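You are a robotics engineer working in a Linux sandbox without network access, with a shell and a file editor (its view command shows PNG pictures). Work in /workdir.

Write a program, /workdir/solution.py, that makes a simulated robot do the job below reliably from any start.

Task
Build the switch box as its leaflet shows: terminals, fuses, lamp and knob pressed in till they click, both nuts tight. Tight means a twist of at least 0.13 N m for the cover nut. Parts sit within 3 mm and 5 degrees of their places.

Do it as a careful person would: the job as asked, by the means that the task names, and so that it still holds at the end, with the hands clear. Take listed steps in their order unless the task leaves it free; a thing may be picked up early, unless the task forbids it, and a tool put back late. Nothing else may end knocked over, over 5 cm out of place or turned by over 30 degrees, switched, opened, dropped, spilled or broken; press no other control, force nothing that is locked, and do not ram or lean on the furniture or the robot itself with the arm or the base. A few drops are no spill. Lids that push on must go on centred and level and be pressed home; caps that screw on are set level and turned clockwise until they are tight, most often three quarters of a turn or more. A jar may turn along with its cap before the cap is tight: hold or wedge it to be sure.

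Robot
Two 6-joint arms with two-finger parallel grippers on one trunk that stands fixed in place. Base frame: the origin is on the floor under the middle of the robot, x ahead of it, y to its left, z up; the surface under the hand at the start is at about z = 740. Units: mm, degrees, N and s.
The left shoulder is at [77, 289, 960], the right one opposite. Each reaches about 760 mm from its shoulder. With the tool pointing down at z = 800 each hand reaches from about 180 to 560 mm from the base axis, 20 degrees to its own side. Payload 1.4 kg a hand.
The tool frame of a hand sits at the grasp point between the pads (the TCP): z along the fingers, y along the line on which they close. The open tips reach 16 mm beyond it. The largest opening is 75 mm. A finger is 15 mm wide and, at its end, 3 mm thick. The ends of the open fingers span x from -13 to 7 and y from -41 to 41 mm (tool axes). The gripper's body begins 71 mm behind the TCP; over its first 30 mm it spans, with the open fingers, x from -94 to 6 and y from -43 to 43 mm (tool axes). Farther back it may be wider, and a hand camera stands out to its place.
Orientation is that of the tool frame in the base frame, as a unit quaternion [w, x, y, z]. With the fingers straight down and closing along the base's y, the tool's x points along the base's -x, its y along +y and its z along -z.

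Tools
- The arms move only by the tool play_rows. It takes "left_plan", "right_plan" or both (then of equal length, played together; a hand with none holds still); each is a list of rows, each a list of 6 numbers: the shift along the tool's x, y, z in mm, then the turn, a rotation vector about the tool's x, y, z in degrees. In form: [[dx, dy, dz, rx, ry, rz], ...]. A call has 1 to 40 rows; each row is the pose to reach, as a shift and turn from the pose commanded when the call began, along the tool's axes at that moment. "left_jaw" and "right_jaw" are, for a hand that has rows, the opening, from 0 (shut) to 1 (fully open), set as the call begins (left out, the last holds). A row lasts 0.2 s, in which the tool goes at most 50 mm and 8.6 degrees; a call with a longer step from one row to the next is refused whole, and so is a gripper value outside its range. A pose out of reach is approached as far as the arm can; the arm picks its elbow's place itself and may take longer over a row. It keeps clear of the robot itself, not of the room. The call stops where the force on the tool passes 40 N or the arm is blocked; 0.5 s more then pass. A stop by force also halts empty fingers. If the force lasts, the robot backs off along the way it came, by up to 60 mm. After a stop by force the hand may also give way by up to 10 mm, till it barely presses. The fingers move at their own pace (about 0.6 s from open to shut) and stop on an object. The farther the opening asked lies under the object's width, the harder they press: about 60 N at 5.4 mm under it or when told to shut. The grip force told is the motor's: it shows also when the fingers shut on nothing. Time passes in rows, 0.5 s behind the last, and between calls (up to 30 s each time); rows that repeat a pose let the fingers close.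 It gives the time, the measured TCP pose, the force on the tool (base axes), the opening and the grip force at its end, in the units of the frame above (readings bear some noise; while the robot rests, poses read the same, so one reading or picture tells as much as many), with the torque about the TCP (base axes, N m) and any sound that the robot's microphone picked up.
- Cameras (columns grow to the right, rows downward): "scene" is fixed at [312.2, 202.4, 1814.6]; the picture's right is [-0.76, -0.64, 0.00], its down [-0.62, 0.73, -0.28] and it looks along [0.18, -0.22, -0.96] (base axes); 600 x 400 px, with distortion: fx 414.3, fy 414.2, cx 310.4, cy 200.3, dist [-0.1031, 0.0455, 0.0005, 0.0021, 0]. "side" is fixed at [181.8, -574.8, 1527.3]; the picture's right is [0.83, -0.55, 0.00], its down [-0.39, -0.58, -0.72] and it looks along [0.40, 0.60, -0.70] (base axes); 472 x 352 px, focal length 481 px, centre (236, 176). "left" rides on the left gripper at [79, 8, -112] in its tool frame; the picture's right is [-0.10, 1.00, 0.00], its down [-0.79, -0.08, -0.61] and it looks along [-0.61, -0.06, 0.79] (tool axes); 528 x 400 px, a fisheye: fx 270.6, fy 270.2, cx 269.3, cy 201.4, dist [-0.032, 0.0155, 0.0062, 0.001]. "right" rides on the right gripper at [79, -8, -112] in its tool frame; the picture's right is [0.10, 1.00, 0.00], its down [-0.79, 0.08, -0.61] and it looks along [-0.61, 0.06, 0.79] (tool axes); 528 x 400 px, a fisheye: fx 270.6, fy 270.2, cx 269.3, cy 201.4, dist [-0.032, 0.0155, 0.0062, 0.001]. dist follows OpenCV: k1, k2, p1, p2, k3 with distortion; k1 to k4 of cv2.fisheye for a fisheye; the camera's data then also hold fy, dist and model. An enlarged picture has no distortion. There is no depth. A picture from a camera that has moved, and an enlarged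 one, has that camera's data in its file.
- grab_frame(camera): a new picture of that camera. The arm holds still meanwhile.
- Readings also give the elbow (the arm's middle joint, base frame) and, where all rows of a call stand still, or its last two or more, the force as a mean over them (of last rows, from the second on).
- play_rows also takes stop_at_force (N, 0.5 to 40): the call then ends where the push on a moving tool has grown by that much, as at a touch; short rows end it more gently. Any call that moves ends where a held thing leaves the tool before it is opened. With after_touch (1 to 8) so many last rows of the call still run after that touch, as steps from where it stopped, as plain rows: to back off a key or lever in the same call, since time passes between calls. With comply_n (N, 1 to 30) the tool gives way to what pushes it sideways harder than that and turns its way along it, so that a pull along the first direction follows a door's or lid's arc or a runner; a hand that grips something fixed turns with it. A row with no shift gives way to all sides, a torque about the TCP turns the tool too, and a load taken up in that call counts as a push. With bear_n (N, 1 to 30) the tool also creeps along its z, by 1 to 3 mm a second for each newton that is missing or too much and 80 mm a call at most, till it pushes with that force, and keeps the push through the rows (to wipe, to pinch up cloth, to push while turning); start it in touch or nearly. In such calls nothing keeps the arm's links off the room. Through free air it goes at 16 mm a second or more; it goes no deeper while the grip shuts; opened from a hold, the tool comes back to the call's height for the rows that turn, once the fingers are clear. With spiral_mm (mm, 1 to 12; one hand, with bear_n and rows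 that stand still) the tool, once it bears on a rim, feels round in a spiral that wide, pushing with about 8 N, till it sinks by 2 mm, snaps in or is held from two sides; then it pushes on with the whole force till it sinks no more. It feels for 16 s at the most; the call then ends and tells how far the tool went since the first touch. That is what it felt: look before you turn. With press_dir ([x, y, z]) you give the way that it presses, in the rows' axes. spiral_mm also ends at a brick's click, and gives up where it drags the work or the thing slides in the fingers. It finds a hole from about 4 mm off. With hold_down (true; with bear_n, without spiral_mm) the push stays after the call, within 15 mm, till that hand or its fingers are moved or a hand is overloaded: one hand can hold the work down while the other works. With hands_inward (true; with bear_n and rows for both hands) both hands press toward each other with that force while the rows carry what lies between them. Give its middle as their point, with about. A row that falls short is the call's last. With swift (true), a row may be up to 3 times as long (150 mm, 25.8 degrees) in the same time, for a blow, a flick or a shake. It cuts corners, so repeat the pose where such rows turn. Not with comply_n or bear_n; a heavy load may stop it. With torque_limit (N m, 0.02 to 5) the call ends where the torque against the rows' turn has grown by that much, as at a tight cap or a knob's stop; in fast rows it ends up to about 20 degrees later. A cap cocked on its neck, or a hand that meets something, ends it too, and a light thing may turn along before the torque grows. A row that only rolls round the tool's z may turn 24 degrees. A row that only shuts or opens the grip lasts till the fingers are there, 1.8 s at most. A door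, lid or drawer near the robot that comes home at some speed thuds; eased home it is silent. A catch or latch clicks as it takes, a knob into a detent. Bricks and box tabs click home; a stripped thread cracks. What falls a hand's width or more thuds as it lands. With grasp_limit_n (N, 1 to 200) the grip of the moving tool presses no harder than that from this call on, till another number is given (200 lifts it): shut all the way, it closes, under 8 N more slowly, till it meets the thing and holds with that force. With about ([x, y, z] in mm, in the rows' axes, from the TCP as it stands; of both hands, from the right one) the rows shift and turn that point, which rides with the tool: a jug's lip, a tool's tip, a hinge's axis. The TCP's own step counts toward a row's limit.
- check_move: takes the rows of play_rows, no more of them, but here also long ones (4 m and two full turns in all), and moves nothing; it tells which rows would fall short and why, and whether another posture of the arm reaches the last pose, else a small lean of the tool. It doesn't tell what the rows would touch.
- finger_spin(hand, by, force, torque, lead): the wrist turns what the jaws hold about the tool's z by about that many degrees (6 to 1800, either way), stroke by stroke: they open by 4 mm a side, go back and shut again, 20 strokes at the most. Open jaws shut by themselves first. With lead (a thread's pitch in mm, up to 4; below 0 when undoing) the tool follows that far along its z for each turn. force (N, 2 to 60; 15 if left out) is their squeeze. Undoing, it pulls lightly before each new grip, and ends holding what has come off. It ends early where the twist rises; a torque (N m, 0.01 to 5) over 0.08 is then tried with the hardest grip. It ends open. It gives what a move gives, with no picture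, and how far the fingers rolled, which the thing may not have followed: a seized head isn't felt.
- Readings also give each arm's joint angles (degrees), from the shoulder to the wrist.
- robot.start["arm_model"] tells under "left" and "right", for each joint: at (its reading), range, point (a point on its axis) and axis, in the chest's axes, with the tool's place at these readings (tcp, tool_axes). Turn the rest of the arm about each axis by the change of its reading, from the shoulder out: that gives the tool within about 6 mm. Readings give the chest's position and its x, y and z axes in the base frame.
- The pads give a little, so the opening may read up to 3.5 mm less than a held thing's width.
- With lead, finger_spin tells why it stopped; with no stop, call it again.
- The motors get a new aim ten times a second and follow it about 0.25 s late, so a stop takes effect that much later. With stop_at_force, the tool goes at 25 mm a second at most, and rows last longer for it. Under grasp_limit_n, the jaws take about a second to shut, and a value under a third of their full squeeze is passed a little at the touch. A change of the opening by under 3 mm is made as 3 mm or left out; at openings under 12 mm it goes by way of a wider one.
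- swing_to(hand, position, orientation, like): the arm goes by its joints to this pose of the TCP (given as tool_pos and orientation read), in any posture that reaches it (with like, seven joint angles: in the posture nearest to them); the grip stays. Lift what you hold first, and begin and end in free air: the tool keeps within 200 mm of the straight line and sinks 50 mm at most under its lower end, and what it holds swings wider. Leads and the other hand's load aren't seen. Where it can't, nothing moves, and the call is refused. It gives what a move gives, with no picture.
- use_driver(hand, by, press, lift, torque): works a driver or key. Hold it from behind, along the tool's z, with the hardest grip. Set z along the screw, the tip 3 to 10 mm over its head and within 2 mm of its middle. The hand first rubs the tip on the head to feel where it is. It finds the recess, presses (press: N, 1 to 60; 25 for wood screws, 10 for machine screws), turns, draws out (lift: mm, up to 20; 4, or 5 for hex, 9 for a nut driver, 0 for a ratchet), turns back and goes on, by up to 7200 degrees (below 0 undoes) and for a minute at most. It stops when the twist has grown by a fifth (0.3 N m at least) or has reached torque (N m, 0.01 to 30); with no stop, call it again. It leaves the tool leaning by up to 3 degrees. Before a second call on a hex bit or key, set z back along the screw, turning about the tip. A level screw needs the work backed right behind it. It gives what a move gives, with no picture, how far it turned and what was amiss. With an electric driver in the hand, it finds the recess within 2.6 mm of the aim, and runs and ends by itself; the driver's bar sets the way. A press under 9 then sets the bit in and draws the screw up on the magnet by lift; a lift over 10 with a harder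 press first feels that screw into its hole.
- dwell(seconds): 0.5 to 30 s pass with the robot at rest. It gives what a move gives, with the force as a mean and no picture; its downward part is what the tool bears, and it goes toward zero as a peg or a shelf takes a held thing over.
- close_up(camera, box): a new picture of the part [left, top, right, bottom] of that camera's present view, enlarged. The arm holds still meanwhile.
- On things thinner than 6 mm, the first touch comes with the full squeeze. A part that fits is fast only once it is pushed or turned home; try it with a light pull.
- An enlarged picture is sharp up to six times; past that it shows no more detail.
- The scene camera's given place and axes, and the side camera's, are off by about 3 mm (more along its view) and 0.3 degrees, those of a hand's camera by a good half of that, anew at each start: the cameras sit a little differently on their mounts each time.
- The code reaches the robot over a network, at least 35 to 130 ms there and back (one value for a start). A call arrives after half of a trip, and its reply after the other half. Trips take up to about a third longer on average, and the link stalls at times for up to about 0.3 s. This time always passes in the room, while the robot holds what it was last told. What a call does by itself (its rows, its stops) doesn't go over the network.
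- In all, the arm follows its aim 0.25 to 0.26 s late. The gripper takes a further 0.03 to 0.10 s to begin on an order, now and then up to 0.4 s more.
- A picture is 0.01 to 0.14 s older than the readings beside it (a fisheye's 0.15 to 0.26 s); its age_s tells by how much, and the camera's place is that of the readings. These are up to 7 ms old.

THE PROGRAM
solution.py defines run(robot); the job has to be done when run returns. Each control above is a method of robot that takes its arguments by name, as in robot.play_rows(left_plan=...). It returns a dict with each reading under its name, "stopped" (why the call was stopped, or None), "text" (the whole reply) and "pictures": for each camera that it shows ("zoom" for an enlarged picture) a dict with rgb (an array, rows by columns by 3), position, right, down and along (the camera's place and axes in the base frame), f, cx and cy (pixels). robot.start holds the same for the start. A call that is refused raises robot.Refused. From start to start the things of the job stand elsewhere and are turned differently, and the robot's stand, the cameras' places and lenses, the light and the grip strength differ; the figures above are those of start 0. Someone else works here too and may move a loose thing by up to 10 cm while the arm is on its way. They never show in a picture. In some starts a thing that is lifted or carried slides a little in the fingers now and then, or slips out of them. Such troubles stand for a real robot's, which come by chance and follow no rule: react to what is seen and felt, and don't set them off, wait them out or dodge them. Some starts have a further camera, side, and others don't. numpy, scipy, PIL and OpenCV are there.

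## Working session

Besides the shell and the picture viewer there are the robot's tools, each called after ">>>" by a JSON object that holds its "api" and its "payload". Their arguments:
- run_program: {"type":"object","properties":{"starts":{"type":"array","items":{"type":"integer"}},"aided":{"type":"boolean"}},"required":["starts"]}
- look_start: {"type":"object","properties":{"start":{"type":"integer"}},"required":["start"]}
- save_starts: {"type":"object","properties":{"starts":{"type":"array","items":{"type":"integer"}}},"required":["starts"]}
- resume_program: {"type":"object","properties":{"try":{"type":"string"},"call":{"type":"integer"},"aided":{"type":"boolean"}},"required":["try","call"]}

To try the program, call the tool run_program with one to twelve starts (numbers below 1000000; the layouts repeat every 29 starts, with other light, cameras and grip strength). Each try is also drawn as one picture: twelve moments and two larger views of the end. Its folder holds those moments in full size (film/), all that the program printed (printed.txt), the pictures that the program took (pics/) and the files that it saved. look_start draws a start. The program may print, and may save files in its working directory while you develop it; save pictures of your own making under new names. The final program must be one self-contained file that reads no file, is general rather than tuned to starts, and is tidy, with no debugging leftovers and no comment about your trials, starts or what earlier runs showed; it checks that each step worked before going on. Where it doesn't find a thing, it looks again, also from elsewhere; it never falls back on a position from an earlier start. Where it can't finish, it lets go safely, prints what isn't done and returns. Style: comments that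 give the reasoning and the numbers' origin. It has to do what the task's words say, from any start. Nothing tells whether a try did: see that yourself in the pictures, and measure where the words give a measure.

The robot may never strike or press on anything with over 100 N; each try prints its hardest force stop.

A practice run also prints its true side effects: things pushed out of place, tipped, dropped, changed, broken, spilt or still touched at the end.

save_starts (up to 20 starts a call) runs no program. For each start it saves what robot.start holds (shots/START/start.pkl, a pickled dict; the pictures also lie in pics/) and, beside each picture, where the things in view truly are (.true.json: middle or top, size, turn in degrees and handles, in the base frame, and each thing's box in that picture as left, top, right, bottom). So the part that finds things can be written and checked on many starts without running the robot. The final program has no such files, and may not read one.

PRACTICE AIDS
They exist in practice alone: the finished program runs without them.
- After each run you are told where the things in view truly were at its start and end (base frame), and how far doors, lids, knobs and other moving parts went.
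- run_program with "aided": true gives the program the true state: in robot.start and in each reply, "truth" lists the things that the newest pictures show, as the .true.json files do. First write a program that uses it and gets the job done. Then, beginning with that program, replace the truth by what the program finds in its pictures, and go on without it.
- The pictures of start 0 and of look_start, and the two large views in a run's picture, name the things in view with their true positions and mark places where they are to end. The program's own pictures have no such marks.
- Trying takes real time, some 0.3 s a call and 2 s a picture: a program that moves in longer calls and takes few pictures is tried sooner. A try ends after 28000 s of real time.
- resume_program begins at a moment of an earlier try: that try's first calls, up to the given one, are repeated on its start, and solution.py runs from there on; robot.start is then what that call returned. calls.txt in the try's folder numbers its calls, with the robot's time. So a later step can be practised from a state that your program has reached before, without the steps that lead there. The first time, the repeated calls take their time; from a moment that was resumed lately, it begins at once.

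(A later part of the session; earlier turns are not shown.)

View /workdir/tmp/m3.png

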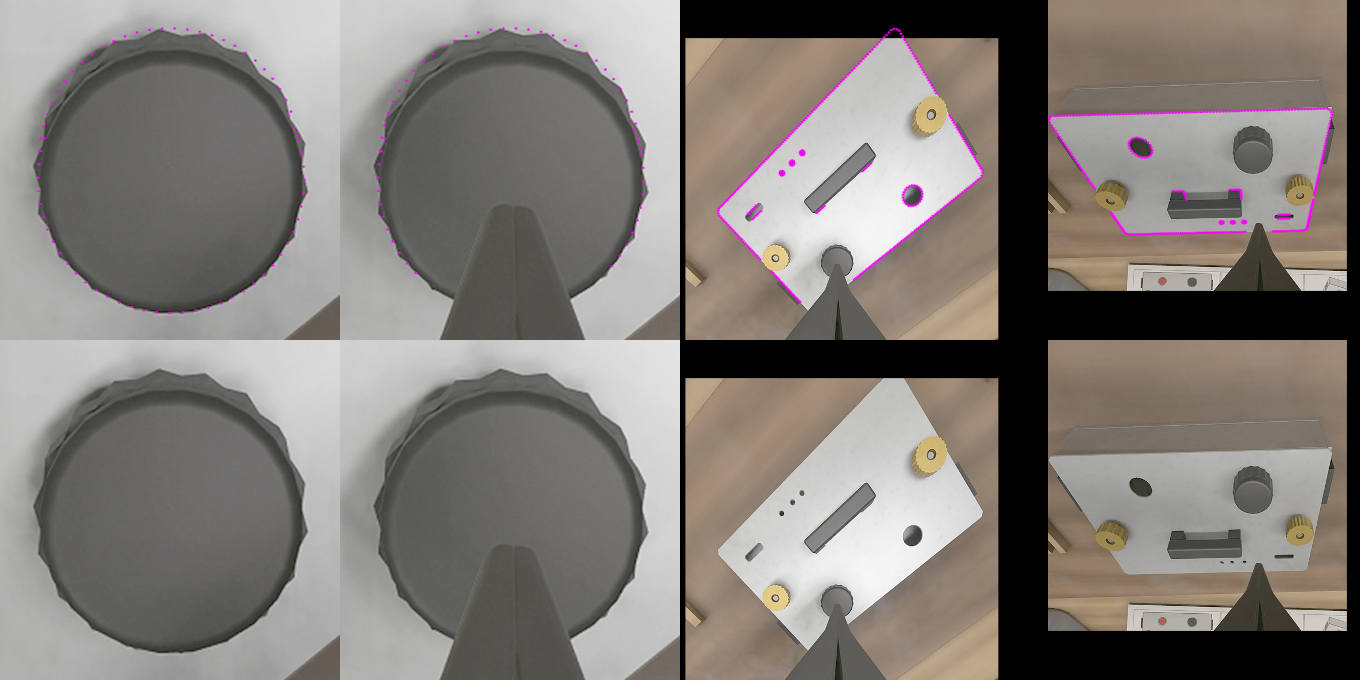

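View /workdir/tmp/m4.png

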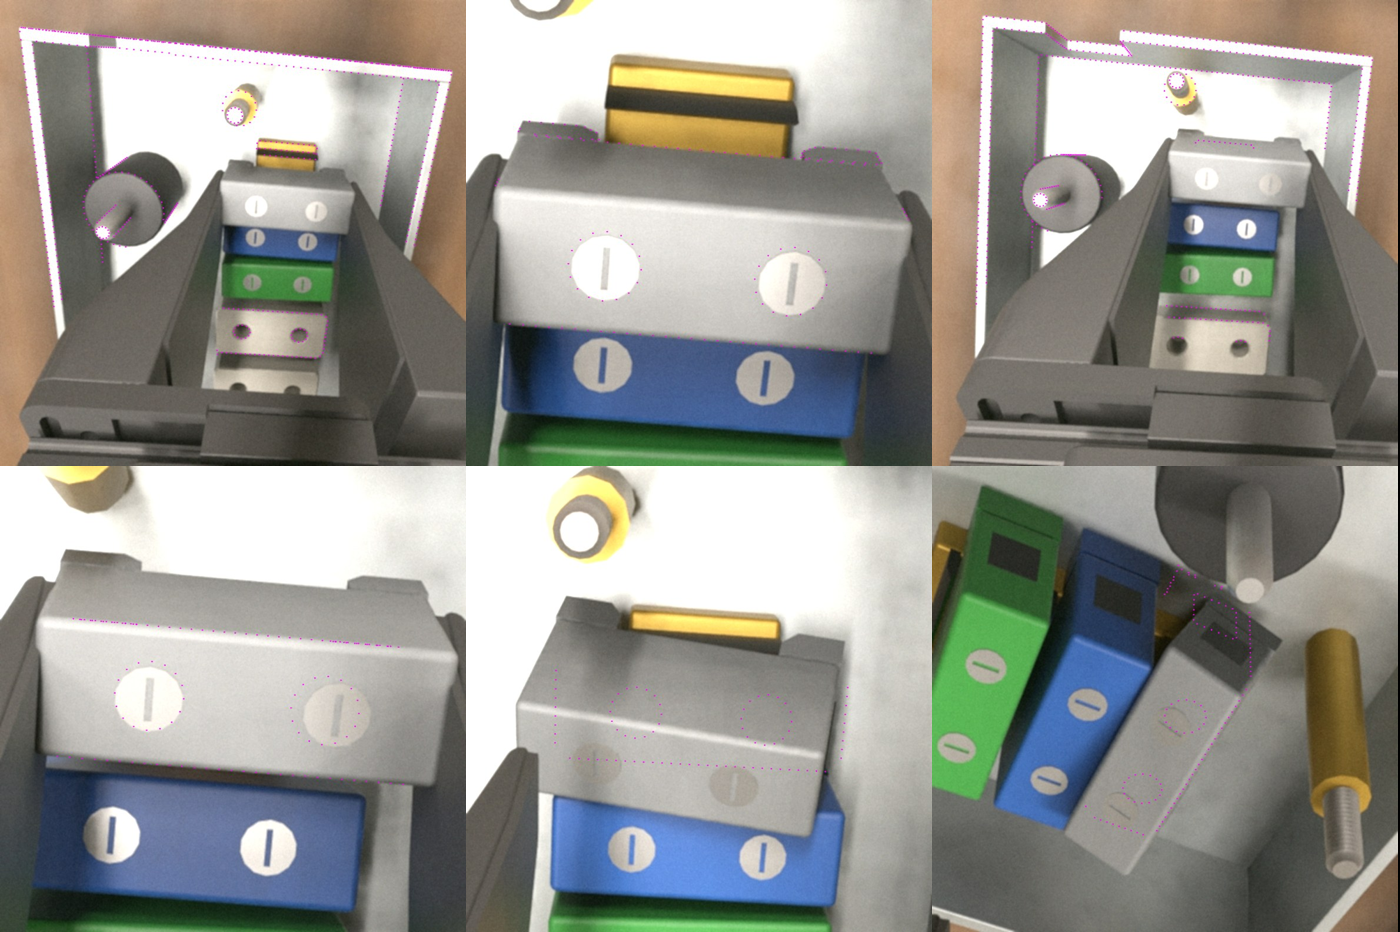

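```bash
cd /workdir; cat lib/vision.py
```

```text
from models import *

# ----------------------------------------------------------------------------------------------------
# Fitting shapes to pictures
# ----------------------------------------------------------------------------------------------------


def camera_frame(picture):
    axes = np.array([picture['right'], picture['down'], picture['along']], float).T
    return frame(Rotation.from_matrix(axes).as_matrix(), picture['position'])


def lens_pixels(picture, points):
    """Where points (camera's frame) show in a camera's whole picture, with its lens's distortion."""
    ray = points[:, :2] / np.maximum(points[:, 2:], 1)
    r = norm(ray)[:, None] + 1e-9
    d = picture.get('dist', np.zeros(4))
    if picture.get('model') == 'fisheye':
        t = np.arctan(r)
        ray = ray * t / r * (1 + d[0] * t ** 2 + d[1] * t ** 4 + d[2] * t ** 6 + d[3] * t ** 8)
    else:
        ray = ray * (1 + d[0] * np.minimum(r, 1) ** 2 + d[1] * np.minimum(r, 1) ** 4)
    return ray * [picture['f'], picture.get('fy', picture['f'])] + [picture['cx'], picture['cy']]


def zoom_box(picture, points, least=0):
    """The part of a camera's picture to enlarge so that it shows the points, if any of them are in view."""
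    size = np.array(picture['rgb'].shape[1::-1])
    uv = np.clip(lens_pixels(picture, points), 0, size)
    # An enlarged picture gains detail up to six times.
    form = np.ones(2) if picture.get('model') == 'fisheye' else size / size[0]
    half = np.minimum(form * max((np.ptp(uv, axis=0) / form).max() / 2 + 3, size[0] / 12, least), size / 2)
    middle = np.clip((uv.min(axis=0) + uv.max(axis=0)) / 2, half, size - half)
    return [int(v) for v in np.r_[middle - half, middle + half]]


def sample(image, uv):
    return cv2.remap(image, np.float32(uv[None]), None, cv2.INTER_LINEAR, borderMode=cv2.BORDER_REPLICATE)[0].astype(float)


class View:
    """An enlarged (so undistorted) picture, its camera's pose, and the things that may hide others in it."""

    def __init__(self, picture, T, screens=()):
        self.rgb, self.T, self.screens = picture['rgb'], T, list(screens)
        self.f, self.centre = picture['f'], np.array([picture['cx'], picture['cy']]) - 0.5
        self.size, self.shading = np.array(self.rgb.shape[1::-1]), False
        self.tone = cv2.GaussianBlur(self.rgb.astype(np.float32), (0, 0), 0.8) + 25

    def pixels(self, points):
        """Pixels of points that are given in the camera's frame."""
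        return points[..., :2] / np.maximum(points[..., 2:], 1) * self.f + self.centre

    def project(self, points):
        return self.pixels(apply(inv(self.T), points))

    def rays(self, uv):
        return np.c_[(np.atleast_2d(uv) - self.centre) / self.f, np.ones(len(np.atleast_2d(uv)))] @ self.T[:3, :3].T

    def grid(self, n):
        """Pixels that are spread evenly over the picture, n by n."""
        return (np.array(list(np.ndindex(n, n))) + 0.5) / n * self.size

    def inside(self, uv, rim=3):
        return ((uv >= rim) & (uv <= self.size - 1 - rim)).all(axis=-1)

    def unscreened(self, points):
        """Which points no screen hides."""
        free = np.ones(len(points), bool)
        for shape, place, grow in self.screens:
            back = inv(place)
            free[free] = ~shape.hides(apply(back, points[free]), apply(back, self.T[:3, 3]), grow)
        return free

    def visible(self, shape, T):
        """Points and tangents (shape's frame) of the edges that can be seen with the shape at T."""
        eye = apply(inv(T), self.T[:3, 3])
        points, tangents = shape.edges(eye, self.shading)
        end_on = np.abs((unit(points - eye) * tangents).sum(axis=1)) > 0.97
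        keep = np.flatnonzero(self.inside(self.project(apply(T, points))) & ~end_on)
        keep = keep[~shape.hides(points[keep], eye)]
        keep = keep[self.unscreened(apply(T, points[keep]))]
        return points[keep], tangents[keep]

    def normals(self, points, tangents):
        """Pixels of edge points (camera's frame) and the edges' normals in the picture."""
        uv = self.pixels(points)
        along = unit(self.pixels(points + 0.2 * tangents) - uv)
        return uv, np.c_[-along[:, 1], along[:, 0]]

    def crossings(self, uv, normal, reach):
        """Edges met within `reach` pixels along each normal: their offsets and their weights (0 to 1)."""
        steps = np.arange(-reach - 2, reach + 3)
        along = np.c_[normal[:, 1], -normal[:, 0]]
        profile = 0
        for side in (-2, 0, 2):
            at = (uv[:, None] + side * along[:, None] + steps[:, None] * normal[:, None]).astype(np.float32)
            profile = profile + cv2.remap(self.tone, at, None, cv2.INTER_LINEAR, borderMode=cv2.BORDER_REPLICATE) / 3
        slope = norm(profile[:, 2:] - profile[:, :-2])
        before, here, after = slope[:, :-2], slope[:, 1:-1], slope[:, 2:]
        peak = (here > before) & (here >= after)
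        offset = steps[2:-2] + peak * 0.5 * (before - after) / np.minimum(before - 2 * here + after, -1e-6)
        # An edge is to count alike in light and shade. A step of 8 % is about three times the pictures' grain.
        step = norm((profile[:, 3:-1] - profile[:, 1:-3]) / profile[:, 2:-2])
        return offset, peak * step ** 3 / (step ** 3 + 0.08 ** 3)

    def misses(self, points, tangents, T, blur):
        """Each edge point's miss in pixels, its weight, and its derivative by a twist in the shape's frame.

        Edges that are found farther off than about `blur` pixels count little."""
        C = inv(self.T) @ T
        seen = apply(C, points)
        uv, normal = self.normals(seen, tangents @ C[:3, :3].T)
        offset, weight = self.crossings(uv, normal, int(2.5 * blur) + 1)
        weight = weight * np.exp(-0.5 * (offset / blur) ** 2)
        miss = (weight * offset).sum(axis=1) / (weight.sum(axis=1) + 1e-6)
        slope = np.c_[normal, -(normal * seen[:, :2]).sum(axis=1) / seen[:, 2]] * self.f / seen[:, 2:] @ C[:3, :3]
        return miss, weight.max(axis=1), np.c_[slope, np.radians(np.cross(points, slope))]


class Fit:
    """A shape moved from T till its edges lie on those of the pictures.

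    `spread` is the covariance (or six deviations) of the twist, in the shape's frame, by which the shape may
    differ from `prior`. `found` is the share of its `count` visible edge points that the pictures show."""

    def __init__(self, views, shape, T, spread, blurs=(6, 4, 2.5, 1.5, 1.2), prior=None):
        prior = T if prior is None else prior
        spread = np.asarray(spread, float)
        stiff = np.linalg.inv(spread) if spread.ndim == 2 else np.diag(spread ** -2.0)
        found, self.information = np.zeros(0), np.zeros((6, 6))
        for blur in blurs:
            seen = [(view, *view.visible(shape, T)) for view in views]
            seen = [s for s in seen if len(s[1]) > 3]
            for _ in range(3 if seen else 0):
                terms = [view.misses(points, tangents, T, blur) for view, points, tangents in seen]
                miss, found, slope = (np.concatenate(x) for x in zip(*terms))
                # Neighbouring points err alike, so each counts as a measure to two blurs only.
                weighted = slope * found[:, None] / (2 * blur) ** 2
                self.information = weighted.T @ slope
                pull = weighted.T @ miss - stiff @ untwist(inv(prior) @ T)
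                T = T @ twist(np.linalg.solve(self.information + stiff, pull))
        self.T, self.count, self.found = T, len(found), found.sum() / max(len(found), 1)
        self.shown = found, [apply(T, points) for _, points, _ in seen]
        self.change = untwist(inv(prior) @ T)
        self.strain = float(self.change @ stiff @ self.change)
        self.spread = np.linalg.inv(self.information + stiff)

    def evidence(self, view, cell):
        """The length of edges, in cells of so many pixels, that speak for the fit, less those that speak against it.

        Edges that fall together in the picture count once."""
        found, points = self.shown
        if not len(points):
            return 0.0
        cells = np.unique(view.project(points[0]) // cell, axis=0, return_inverse=True)[1].ravel()
        return (np.bincount(cells, found) / np.bincount(cells) - 0.35).sum()


def search(view, shape, T, reach, turns=(0,), count=3):
    """Poses of the shape whose edges suit the picture best, up to `reach` pixels aside and turned by `turns`."""
    small = cv2.resize(np.log(view.tone), None, fx=0.5, fy=0.5, interpolation=cv2.INTER_AREA)
    gx, gy = (cv2.Sobel(small, cv2.CV_32F, *d, scale=0.25) for d in ((1, 0), (0, 1)))
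    whole = np.sqrt((gx ** 2 + gy ** 2).sum(axis=2))
    n = int(reach / 2)
    maps = []
    for a in np.arange(12) * np.pi / 12:
        across = norm(gx * np.cos(a) + gy * np.sin(a))
        suits = (across / (whole + 1e-6)) ** 8 * whole ** 2 / (whole ** 2 + 0.15 ** 2)
        maps.append(np.pad(cv2.GaussianBlur(suits.astype(np.float32), (0, 0), 1.2), n))
    points, tangents = view.visible(shape, T)
    if len(points) < 4:
        return [T]
    some = slice(None, None, 1 + len(points) // 300)
    middle = apply(inv(view.T) @ T, points.mean(axis=0))
    results = []
    for degrees in turns:
        C = turn(unit(middle) * degrees) @ inv(view.T) @ T
        uv, normal = view.normals(apply(C, points[some]), tangents[some] @ C[:3, :3].T)
        kind = np.round(np.arctan2(normal[:, 1], normal[:, 0]) * 12 / np.pi).astype(int) % 12
        score = np.zeros((2 * n + 1, 2 * n + 1), np.float32)
        for (u, v), k in zip((uv[view.inside(uv)] / 2).astype(int), kind[view.inside(uv)]):
            score += maps[k][v:v + 2 * n + 1, u:u + 2 * n + 1]
        for v, u in np.argwhere((score == cv2.dilate(score, np.ones((5, 5)))) & (score > 0.7 * score.max())):
            aim = np.r_[(view.pixels(middle) + 2 * np.array([u - n, v - n]) - view.centre) / view.f, 1]
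            results.append((score[v, u], view.T @ turn(np.degrees(np.cross(unit(middle), unit(aim)))) @ C))
    results.sort(key=lambda result: -result[0])
    return [pose for _, pose in results[:count]] or [T]


def scene_view(robot, points, zoom, scale):
    """Enlarged scene pictures that cover the points, joined into one view straight down with `scale` pixels a mm."""
    lens = robot.grab_frame(camera='scene')['pictures']['scene']
    size, axes = np.array(lens['rgb'].shape[1::-1]), camera_frame(lens)[:3, :3]
    T = frame(np.c_[-Y, -X, -Z], lens['position'])
    f = scale * (T[2, 3] - points[:, 2].min())
    seen = apply(inv(T), points)
    uv = seen[:, :2] / seen[:, 2:] * f
    lens_matrix = np.c_[np.eye(3, 2) * f, np.r_[-uv.min(axis=0), 1]]
    rgb = np.zeros((*np.ptp(uv, axis=0).astype(int)[::-1], 3), np.uint8)
    # The tiles overlap by an eighth, since an enlarged picture doesn't bend as the whole one does.
    uv = np.clip(lens_pixels(lens, apply(inv(camera_frame(lens)), points)), 0, size)
    half, pitch = size / zoom / 2, size / zoom * 7 / 8
    for tile in np.unique((uv - uv.min(axis=0)) // pitch, axis=0):
        middle = np.clip(uv.min(axis=0) + (tile + 0.5) * pitch, half, size - half)
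        picture = robot.close_up(camera='scene', box=[int(v) for v in np.r_[middle - half, middle + half]])['pictures']['zoom']
        view = View(picture, camera_frame(picture))
        # Each picture has its own exposure; that of the whole one is taken for all.
        some = view.grid(30)
        whole = sample(lens['rgb'], lens_pixels(lens, view.rays(some) @ axes * 1000))
        gain = np.median((whole + 1) / (sample(view.rgb, some) + 1))
        warp = lens_matrix @ T[:3, :3].T @ view.T[:3, :3] @ np.linalg.inv(np.c_[np.eye(3, 2) * view.f, np.r_[view.centre, 1]])
        cv2.warpPerspective(cv2.convertScaleAbs(view.rgb, alpha=gain), warp, rgb.shape[1::-1], rgb,
                            cv2.INTER_LINEAR, cv2.BORDER_TRANSPARENT)
    return View({'rgb': rgb, 'f': f, 'cx': lens_matrix[0, 2] + 0.5, 'cy': lens_matrix[1, 2] + 0.5}, T)
```

```bash
cd /workdir; cat lib/finding.py; sed -n 1,136p lib/shapes.py
```

```text
from things import *

# ----------------------------------------------------------------------------------------------------
# Finding the things
# ----------------------------------------------------------------------------------------------------

# Colours are taken as logarithms against the board's, which takes out the light. Hues: red and blue over green.
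# A shaded face is lit by the wood round it, so each hue is taken as the way from two thirds of it to the whole.
HUES = {'wood': (0, 0), 'plain': (-0.19, 0.18), 'blue': (-0.54, 0.61), 'green': (-0.73, -0.34),
        'brass': (-0.02, -0.45), 'gleam': (-0.14, -0.14), 'red': (1.08, -0.07)}
TABLE_COLOUR = np.array([0.25, 0.27, 0.18])
# Plain things differ in their level of green: black is -0.3 (0.1 where it gleams), a grey terminal 0.4, a fuse 0.77.
BLACK_BELOW, DARK_BELOW, PALE_ABOVE, FUSE_ABOVE = -0.55, 0.22, -0.15, 0.58
GLEAM_ABOVE = 0.52      # brass that mirrors a lamp has nearly the table's hue, but is lighter


def outlines(view, shape, T, tone=None):
    """The outlines of a shape's solids in a view; with a tone, of those that have it (pale, if not painted)."""
    return [cv2.convexHull(view.project(apply(T, hull)).astype(np.float32))[:, 0]
            for k, hull in enumerate(shape.hulls) if tone in (None, shape.tones.get(k, 'pale'))]


def fill(image, polygons, value, rim=0):
    for polygon in polygons:
        polygon = np.int32(np.clip(polygon, -1e4, 1e4) * 16)
        cv2.fillConvexPoly(image, polygon, value, shift=4)
        if rim:
            cv2.polylines(image, [polygon], True, value, 2 * rim, shift=4)
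    return image


def on_level(view, uv, z):
    """The point at the height z that shows at a pixel."""
    ray = view.rays(uv)[0]
    return view.T[:3, 3] + ray * (z - view.T[2, 3]) / min(ray[2], -0.01)


def along_sight(view, T, z):
    """T, shifted along the line of sight till its origin is at the height z."""
    return frame(T[:3, :3], on_level(view, view.project(T[:3, 3]), z))


def level_spread(T, aside, up, tilt, yaw):
    """The covariance of the pose T from its deviations in the room's axes."""
    return spread_in(frame(T[:3, :3].T), (aside, aside, up, tilt, tilt, yaw))


def locate(view, shape, T, reach, rise=0.05):
    """The best fit of a large thing that stands level, within `reach` mm of T and turned any way."""
    pixels, best = reach * view.f / norm(T[:3, 3] - view.T[:3, 3]), None
    for yaw in sorted(range(-87, 91, 3), key=abs):
        for S in search(view, shape, T @ turn(Z * yaw), pixels, count=2):
            start = along_sight(view, frame(T[:3, :3] @ rot(Z * yaw), S[:3, 3]), T[2, 3])
            fit = Fit([view], shape, start, (8, 8, rise, 0.02, 0.02, 3), (12, 8, 6, 4, 2.5, 1.5, 1.2))
            best = fit if best is None or fit.found * fit.count > best.found * best.count else best
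        if best.found > 0.6:
            break
    return best


class Finder:
    """Finds loose parts in one view: by colour, then by outline in every way that they may lie, then by edges."""

    def __init__(self, view, bench, parts):
        self.view, self.bench, self.parts, self.sightings = view, bench, list(parts), {}
        view.screens += [(BOX, bench.box, 0.5), (FIXTURES, bench.board, -1.0)]
        view.shading = True         # it shifts with the light, so it spoils a measure, but it tells which way up a part is
        log = np.log(cv2.GaussianBlur(view.rgb.astype(np.float32), (0, 0), 1.2) + 10)
        uv = view.grid(30)
        ground = np.array([on_level(view, p, bench.board[2, 3]) for p in uv])
        off_board = (np.abs(apply(inv(bench.board), ground)[:, :2]) > BOARD_HALF).any(axis=1)
        wood = log[uv[:, 1].astype(int), uv[:, 0].astype(int)] - np.outer(off_board, TABLE_COLOUR)
        log -= np.median(wood[view.unscreened(ground) | (np.arange(len(uv)) == 0)], axis=0).astype(np.float32)
        self.level = log[..., 1]
        far = np.array([np.minimum(*((log[..., 0] - self.level - share * red) ** 2
                                     + (log[..., 2] - self.level - share * blue) ** 2 for share in (0.67, 1)))
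                        for red, blue in HUES.values()])
        like = np.exp((far.min(axis=0) - far) / 0.008)
        like = dict(zip(HUES, like / like.sum(axis=0)))
        # The board's sheen is half plain, so the less plain a pixel is, the darker it has to be to count as dark.
        plain = np.minimum((log[..., 2] - log[..., 0]) / np.ptp(HUES['plain']), 1)
        like['dark'] = np.maximum(like['plain'] * (self.level < DARK_BELOW - 0.8 * (1 - plain)), self.level < BLACK_BELOW)
        like['pale'] = like['plain'] * np.clip(0.5 + 2 * (self.level - PALE_ABOVE), 0.3, 1)
        like['brass'] += like.pop('gleam') * (self.level > GLEAM_ABOVE)
        # A pixel votes for a tone (1) or against it (-1); where a known thing has that tone, it says nothing.
        self.votes = {tone: (2 * share - 1) * view.rgb.any(axis=2) for tone, share in like.items()}
        for shape, T, _ in view.screens:
            if shape is not FIXTURES:
                self.strike_out(shape, T)
        for part in bench.parts:
            if part.T is not None and part not in parts:
                self.strike_out(part.kind.shape, part.T)

    def strike_out(self, shape, T):
        """Small parts may still be found on the box and the cover, where those have another tone."""
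        if (apply(inv(self.view.T) @ T, shape.corners)[:, 2] > 1).any():
            for tone, votes in self.votes.items():
                fill(votes, outlines(self.view, shape, T, tone if shape in (BOX, COVER.shape) else None), 0, rim=3)

    def find(self, ghosts=()):
        """Gives the parts their poses, the surest first."""
        while self.parts:
            blobs = {tone: self.blobs(tone) for tone in {part.tone for part in self.parts}}
            options = [(*self.sighting(part, blob), part) for part in self.parts for blob in blobs[part.tone]]
            options = [(worth, score, T, part) for worth, score, T, part in options
                       if score > 0.45 and self.likely(part, T[:3, 3], ghosts)]
            if not options:
                break
            worth, score, T, part = max(options, key=lambda option: 0.5 * option[0] + option[1])
            trace('found', part.name, worth, score, np.r_[T[:3, 3], T[2, :3]], np.sort([o[1] for o in options if o[3] is part])[-3:])
            part.T = T
            self.strike_out(part.kind.shape, T)
            self.parts.remove(part)

    def likely(self, part, spot, ghosts):
        """A part lies neither where another does, nor where its kind has proved a ghost, nor behind the board."""
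        return (self.bench.vacant(spot) and all(norm(spot - place) > 9 for kind, place in ghosts if kind is part.kind)
                and apply(inv(self.bench.board), spot)[0] < BOARD_HALF[0] + 35)

    def blobs(self, tone):
        """Boxes round the patches of a tone: left, top, width, height and their area."""
        mask = cv2.morphologyEx(np.uint8(self.votes[tone] > 0.2), cv2.MORPH_OPEN, np.ones((7, 7)))
        return [tuple(blob) for blob in cv2.connectedComponentsWithStats(mask)[2][1:] if blob[4] > 150]

    def sighting(self, part, blob):
        """The pose in which the part explains a blob best: how much speaks for it, how well (0 to 1) it fits, the pose."""
        key = part.kind, part.tone, blob
        if key not in self.sightings:
            self.sightings[key] = max(self.candidates(part, blob), key=lambda option: option[0], default=(0, 0, None))
        return self.sightings[key]

    def ways(self, part, spot):
        """Groups of like poses that a part may have at a spot, with a toll for an unlikely lie, and if they lean."""
        kind, board = part.kind, self.bench.board
        local = apply(inv(board), spot)
        leans = [np.eye(4)] + [turn(np.cross(Z, board[:3, k]) * np.sign(local[k]) * degrees)
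                               for k in (0, 1) for degrees in (17, 33) if abs(abs(local[k]) - BOARD_HALF[k] - 5) < 22]
        for (k, lie), lean in itertools.product(enumerate(kind.lies), leans):
            yaws = np.arange(0, 360 // (len(kind.twins) if abs(lie[2, 2]) > 0.9 else 1), 15)
            for some in np.split(yaws, 4 if len(yaws) == 24 else 1):
                yield 0.02 * k, lean is not leans[0], [shift(spot) @ lean @ turn(Z * yaw) @ lie for yaw in some]
        for T in self.bench.stands(kind):
            if norm((T[:3, 3] - spot)[:2] / [2, 1]) < 15:
                yield -0.15, False, [T @ turn(Z * yaw) for yaw in (-8, 0, 8)]

    def rested(self, part, T):
        """T, shifted along the line of sight till the part rests on what is under it. A slight tilt is dropped."""
        up = part.kind.up(T)
        level = angle(up, Z) < 6
        if level:
            T = frame(rot(np.degrees(np.cross(up, Z))) @ T[:3, :3], T[:3, 3])
        for _ in range(3):
            skin = apply(T, part.kind.shape.skin)
            floor = self.bench.floor(T[None, :3, 3] if level else skin, part)
            # A level part whose middle is this near the board can't be beside it.
            if level and (np.abs(apply(inv(self.bench.board), T[:3, 3])[:2]) < BOARD_HALF + 4).all():
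                floor = np.maximum(floor, self.bench.board[2, 3])
            T = along_sight(self.view, T, T[2, 3] + np.percentile(floor - skin[:, 2], 100 if level else 97))
        return T

    def unpropped(self, part, T):
        """Whether a part is tilted without bearing on two levels. It may still lean on a neighbour, but seldom does."""
        skin = apply(T, part.kind.shape.skin)
        floor = self.bench.floor(skin, part)
        return angle(part.kind.up(T), Z) > 3 and np.ptp(floor[skin[:, 2] - floor < (skin[:, 2] - floor).min() + 4.5]) < 5

    def candidates(self, part, blob):
        view, shape = self.view, part.kind.shape
        middle, z = np.add(blob[:2], np.divide(blob[2:4], 2)), self.bench.board[2, 3]
        z = self.bench.floor(on_level(view, middle, z + 10)[None], part)[0]
        spot = on_level(view, middle, z + 10) - 10 * Z
        scale = view.f / max(apply(inv(view.T), spot)[2], 1)       # pixels a mm; the outlines are matched at one a mm
        area = blob[4] / scale ** 2
        if not 60 < area < 3500:
            return
        radius = int(1.3 * part.kind.radius) + 4
        size = (np.divide(blob[2:4], scale) + 2 * radius).astype(int)
        corner = middle - size * scale / 2

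        def cut(image):
            warp = np.c_[np.eye(2) * scale, corner]
            return cv2.warpAffine(cv2.blur(image, (round(scale),) * 2), warp, size.tolist(), flags=cv2.WARP_INVERSE_MAP | 1)

        def outline(T, origin, extent):
            return fill(np.zeros(extent[::-1], np.float32), [(p - origin) / scale for p in outlines(view, shape, T)], 1)

        def match(T):
            template = outline(T, view.project(T[:3, 3]) - radius * scale, (2 * radius,) * 2)
            _, gain, _, at = cv2.minMaxLoc(cv2.matchTemplate(votes, template, cv2.TM_CCORR))
            return gain, frame(T[:3, :3], on_level(view, corner + np.add(at, radius) * scale, T[2, 3]))
        votes = np.max([cut(self.votes[tone]) for tone in {part.tone, *shape.tones.values()}], axis=0)
        matches = [(*max(map(match, poses), key=lambda m: m[0]), toll, leans) for toll, leans, poses in self.ways(part, spot)]
        matches.sort(key=lambda m: -m[0] * (1 - 2 * m[2]))
        matches = matches[:20] + [(gain, T, toll, True) for gain, T, toll, leans in matches[:2] if toll >= 0 and not leans]
        blurs = np.array([2, 1.3, 0.8, 0.6]) * scale ** 0.8 + 0.4
        for gain, T, toll, leans in matches:
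            if gain > max(0.7 * matches[0][0], 0.4 * min(area, 400)):
                tilt = 9 if leans else 0.1
                T = self.rested(part, Fit([view], shape, T, level_spread(T, 3, 0.5, tilt, 10), blurs).T)
                fit = Fit([view], shape, T, level_spread(T, 1, 0.1, 0.1, 3), blurs[-2:])
                inside = outline(fit.T, corner, size) > 0
                filled = votes[inside].sum() / max(inside.sum(), min(area, 1.3 * inside.sum()), 1)
                score = fit.found * (0.5 + 0.5 * filled) + 0.15 * filled
                if part.tone == 'pale' and inside.any():
                    light = np.percentile(cut(self.level)[inside], 70)
                    score -= np.clip((FUSE_ABOVE - light) * (1 if part.kind is FUSE else -1), 0, 0.15)
                worth = fit.evidence(view, 1.6 * scale) / (4 * part.kind.radius) + 0.5 * filled - toll
                worth -= 0.15 * self.unpropped(part, fit.T)
                trace('  cand', part.name, fit.T[:3, 3], fit.T[2, :3], gain, toll, self.unpropped(part, fit.T), fit.found, filled, score, worth)
                yield worth, score, fit.T
from geometry import *

# ----------------------------------------------------------------------------------------------------
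# Shapes
# ----------------------------------------------------------------------------------------------------


class Shape:
    """A thing as convex solids (to hide and to collide) and as edges (to be found in pictures)."""

    def __init__(self, step):
        self.step = step
        self.hulls, self.rods, self.soft, self.rounding, self.tones = [], [], [], {}, {}
        self.points, self.tangents = np.zeros((0, 3)), np.zeros((0, 3))

    def paint(self, tone):
        """Gives the solid that was added last a colour of its own."""
        self.tones[len(self.hulls) - 1] = tone

    def add_edge(self, points, tangents):
        self.points = np.vstack([self.points, points])
        self.tangents = np.vstack([self.tangents, tangents])

    def line(self, *corners):
        for a, b in zip(np.array(corners[:-1], float), np.array(corners[1:], float)):
            n = max(1, round(norm(b - a) / self.step - 0.13))
            self.add_edge(a + np.outer((np.arange(n) + 0.5) / n, b - a), np.tile(unit(b - a), (n, 1)))

    def circle(self, x, y, z, r):
        a = np.linspace(0, 2 * np.pi, max(12, int(2 * np.pi * r / self.step)), endpoint=False)
        self.add_edge(np.c_[x + r * np.cos(a), y + r * np.sin(a), z + 0 * a], np.c_[-np.sin(a), np.cos(a), 0 * a])

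    def prism(self, outline, axis, low, high, edges='lhs'):
        """A convex outline drawn out along an axis, with edges at its (l)ow end, (h)igh end and (s)ides."""
        ends = [np.insert(np.array(outline, float), axis, v, axis=1) for v in (low, high)]
        self.hulls.append(np.vstack(ends))
        for key, ring in zip('lh', ends):
            if key in edges:
                self.line(*ring, ring[0])
        if 's' in edges:
            for a, b in zip(*ends):
                self.line(a, b)

    def block(self, x0, x1, y0, y1, z0, z1, edges='lhs', cut=0.0):
        self.prism(rectangle(x0, x1, y0, y1, cut), 2, z0, z1, edges)

    def soft_block(self, low, high, r):
        """A block whose edges are rounded with radius r."""
        self.block(*np.c_[low, high].ravel(), '')
        self.rounding[len(self.hulls) - 1] = 0.35 * r
        middle, half, axes = np.add(low, high) / 2, np.subtract(high, low) / 2 - r, np.eye(3)
        for k, a, b in itertools.product(range(3), (-1, 1), (-1, 1)):
            a, b = a * axes[k - 1], b * axes[k - 2]
            for t in np.linspace(-half[k], half[k], round(2 * half[k] / self.step - 0.13) + 2)[1:-1]:
                self.soft.append([middle + (a + b) * half + t * axes[k], axes[k], a * r, b * r])

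    def rod(self, x, y, r, z0, z1, edges='lhs', ribs=0.0):
        """A rod along z. Ribs stand out by so much, and make its outline wider."""
        a = np.arange(12) * np.pi / 6
        self.prism(np.c_[x + r * np.cos(a), y + r * np.sin(a)], 2, z0, z1, '')
        for key, z in zip('lh', (z0, z1)):
            if key in edges:
                self.circle(x, y, z, r)
        if 's' in edges:
            self.rods.append((x, y, r + ribs, z0, z1))

    def dome(self, r, z0, z1, rounding):
        """A rod round the z axis whose upper edge is rounded."""
        self.rods.append((0, 0, r, z0, z1 - rounding))
        outs = np.array([rot(Z * a) @ X for a in np.arange(0, 360, 360 / int(2 * np.pi * r / self.step))])
        self.soft += [[out * (r - rounding) + Z * (z1 - rounding), np.cross(Z, out), out * rounding, Z * rounding]
                      for out in outs]
        rings = ((r, z0), (r, z1 - rounding), (r - 0.3 * rounding, z1 - 0.3 * rounding), (r - rounding, z1))
        self.hulls.append(np.array([rot(Z * a) @ (x, 0, z) for x, z in rings for a in range(0, 360, 30)]))

    def done(self):
        faces = [np.unique(ConvexHull(h).equations.round(5), axis=0) for h in self.hulls]
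        most = max(len(f) for f in faces)
        self.planes = np.array([np.vstack([f] + [f[:1]] * (most - len(f))) for f in faces], np.float32)
        self.rounding = np.array([[self.rounding.get(i, 0)] for i in range(len(faces))], np.float32)
        self.corners = np.vstack(self.hulls)
        self.low, self.high = self.corners.min(axis=0), self.corners.max(axis=0)
        self.soft = np.reshape(self.soft, (-1, 4, 3))
        return self

    def edges(self, eye, shading):
        """Points and tangents of all edges, with the outlines of round parts as seen from `eye`."""
        points, tangents = [self.points], [self.tangents]
        if len(self.soft):
            # A rounded edge shows where the view grazes it; a tight one also by its shading, between two faces.
            core, along, a, b = self.soft.transpose(1, 0, 2)
            facing = [((eye - core - n) * n).sum(axis=1) > 0 for n in (a, b)]
            graze = unit(np.cross(along, eye - core))
            graze *= np.sign((graze * (a + b)).sum(axis=1, keepdims=True))
            out = np.where((facing[0] != facing[1])[:, None], graze, unit(a + b) * (shading & (norm(a) < 2))[:, None])
            points.append(core + out * norm(a)[:, None])
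            tangents.append(along)
        for x, y, r, z0, z1 in self.rods:
            n = max(2, round((z1 - z0) / self.step - 0.13))
            z = z0 + (np.arange(n) + 0.5) / n * (z1 - z0)
            toward = np.arctan2(eye[1] - y, eye[0] - x)
            aside = np.arccos(r / max(np.hypot(eye[0] - x, eye[1] - y), r))
            for a in (toward - aside, toward + aside):
                points.append(np.c_[x + r * np.cos(a) + 0 * z, y + r * np.sin(a) + 0 * z, z])
                tangents.append(np.tile(Z, (n, 1)))
        return np.vstack(points), np.vstack(tangents)

    def hides(self, points, eye, grow=-0.12):
        """Which points the solids, grown by `grow`, hide from `eye`."""
        normal, offset = self.planes[..., :3], self.planes[..., 3] + self.rounding - np.float32(grow)
        start = (normal @ eye.astype(np.float32) + offset)[..., None]
        rate = normal @ (points - eye).astype(np.float32).T
        t = -start / np.where(np.abs(rate) < 1e-6, np.float32(1e-6), rate)
        enter = np.where(rate <= -1e-6, t, 0).max(axis=1)
        leave = np.where(rate > -1e-6, t, 1).min(axis=1)
        return (enter < np.minimum(leave, 1)).any(axis=0)

    def distance(self, points):
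        """Each point's distance from the nearest solid (below 0 inside; too small off corners)."""
        heights = self.planes[..., :3] @ np.asarray(points, np.float32).T + self.planes[..., 3:]
        return heights.max(axis=1).min(axis=0)

    def top(self, points):
        """The height of the highest solid over or under each point (-inf beside them all)."""
        sides = self.planes[..., :2] @ np.asarray(points, np.float32)[:, :2].T + self.planes[..., 3:]
        up = self.planes[..., 2:3]
        z = np.where(up > 0.01, -sides / np.maximum(up, 0.01), np.inf).min(axis=1)
        return np.where((sides + up * z[:, None]).max(axis=1) < 0.05, z, -np.inf).max(axis=0)

    def skin(self):
        """Points on the solids' edges, at most 4 mm apart."""
        pairs = [h[list(pair)] for h in self.hulls for face in ConvexHull(h).simplices
                 for pair in itertools.combinations(face, 2)]
        points = np.vstack([np.linspace(a, b, int(norm(b - a) / 4) + 2) for a, b in pairs])
        return points[np.unique((points / 2).round(), axis=0, return_index=True)[1]]
```

```bash
cd /workdir && ls && wc -l lib/*.py
```

```text
build.py
exp
good
lib
lib_ctx10
lib_ctx11
lib_ctx12
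lib_ctx4
lib_ctx5
lib_ctx7
lib_ctx9
pics
runs
shots
solution.py
src
start0
tmp
trace.txt
   274 lib/arm.py
    46 lib/devtools.py
   210 lib/finding.py
   182 lib/geometry.py
   532 lib/hands.py
   218 lib/job.py
   216 lib/models.py
   136 lib/shapes.py
   399 lib/things.py
    55 lib/tracing.py
   215 lib/vision.py
  2483 total
```

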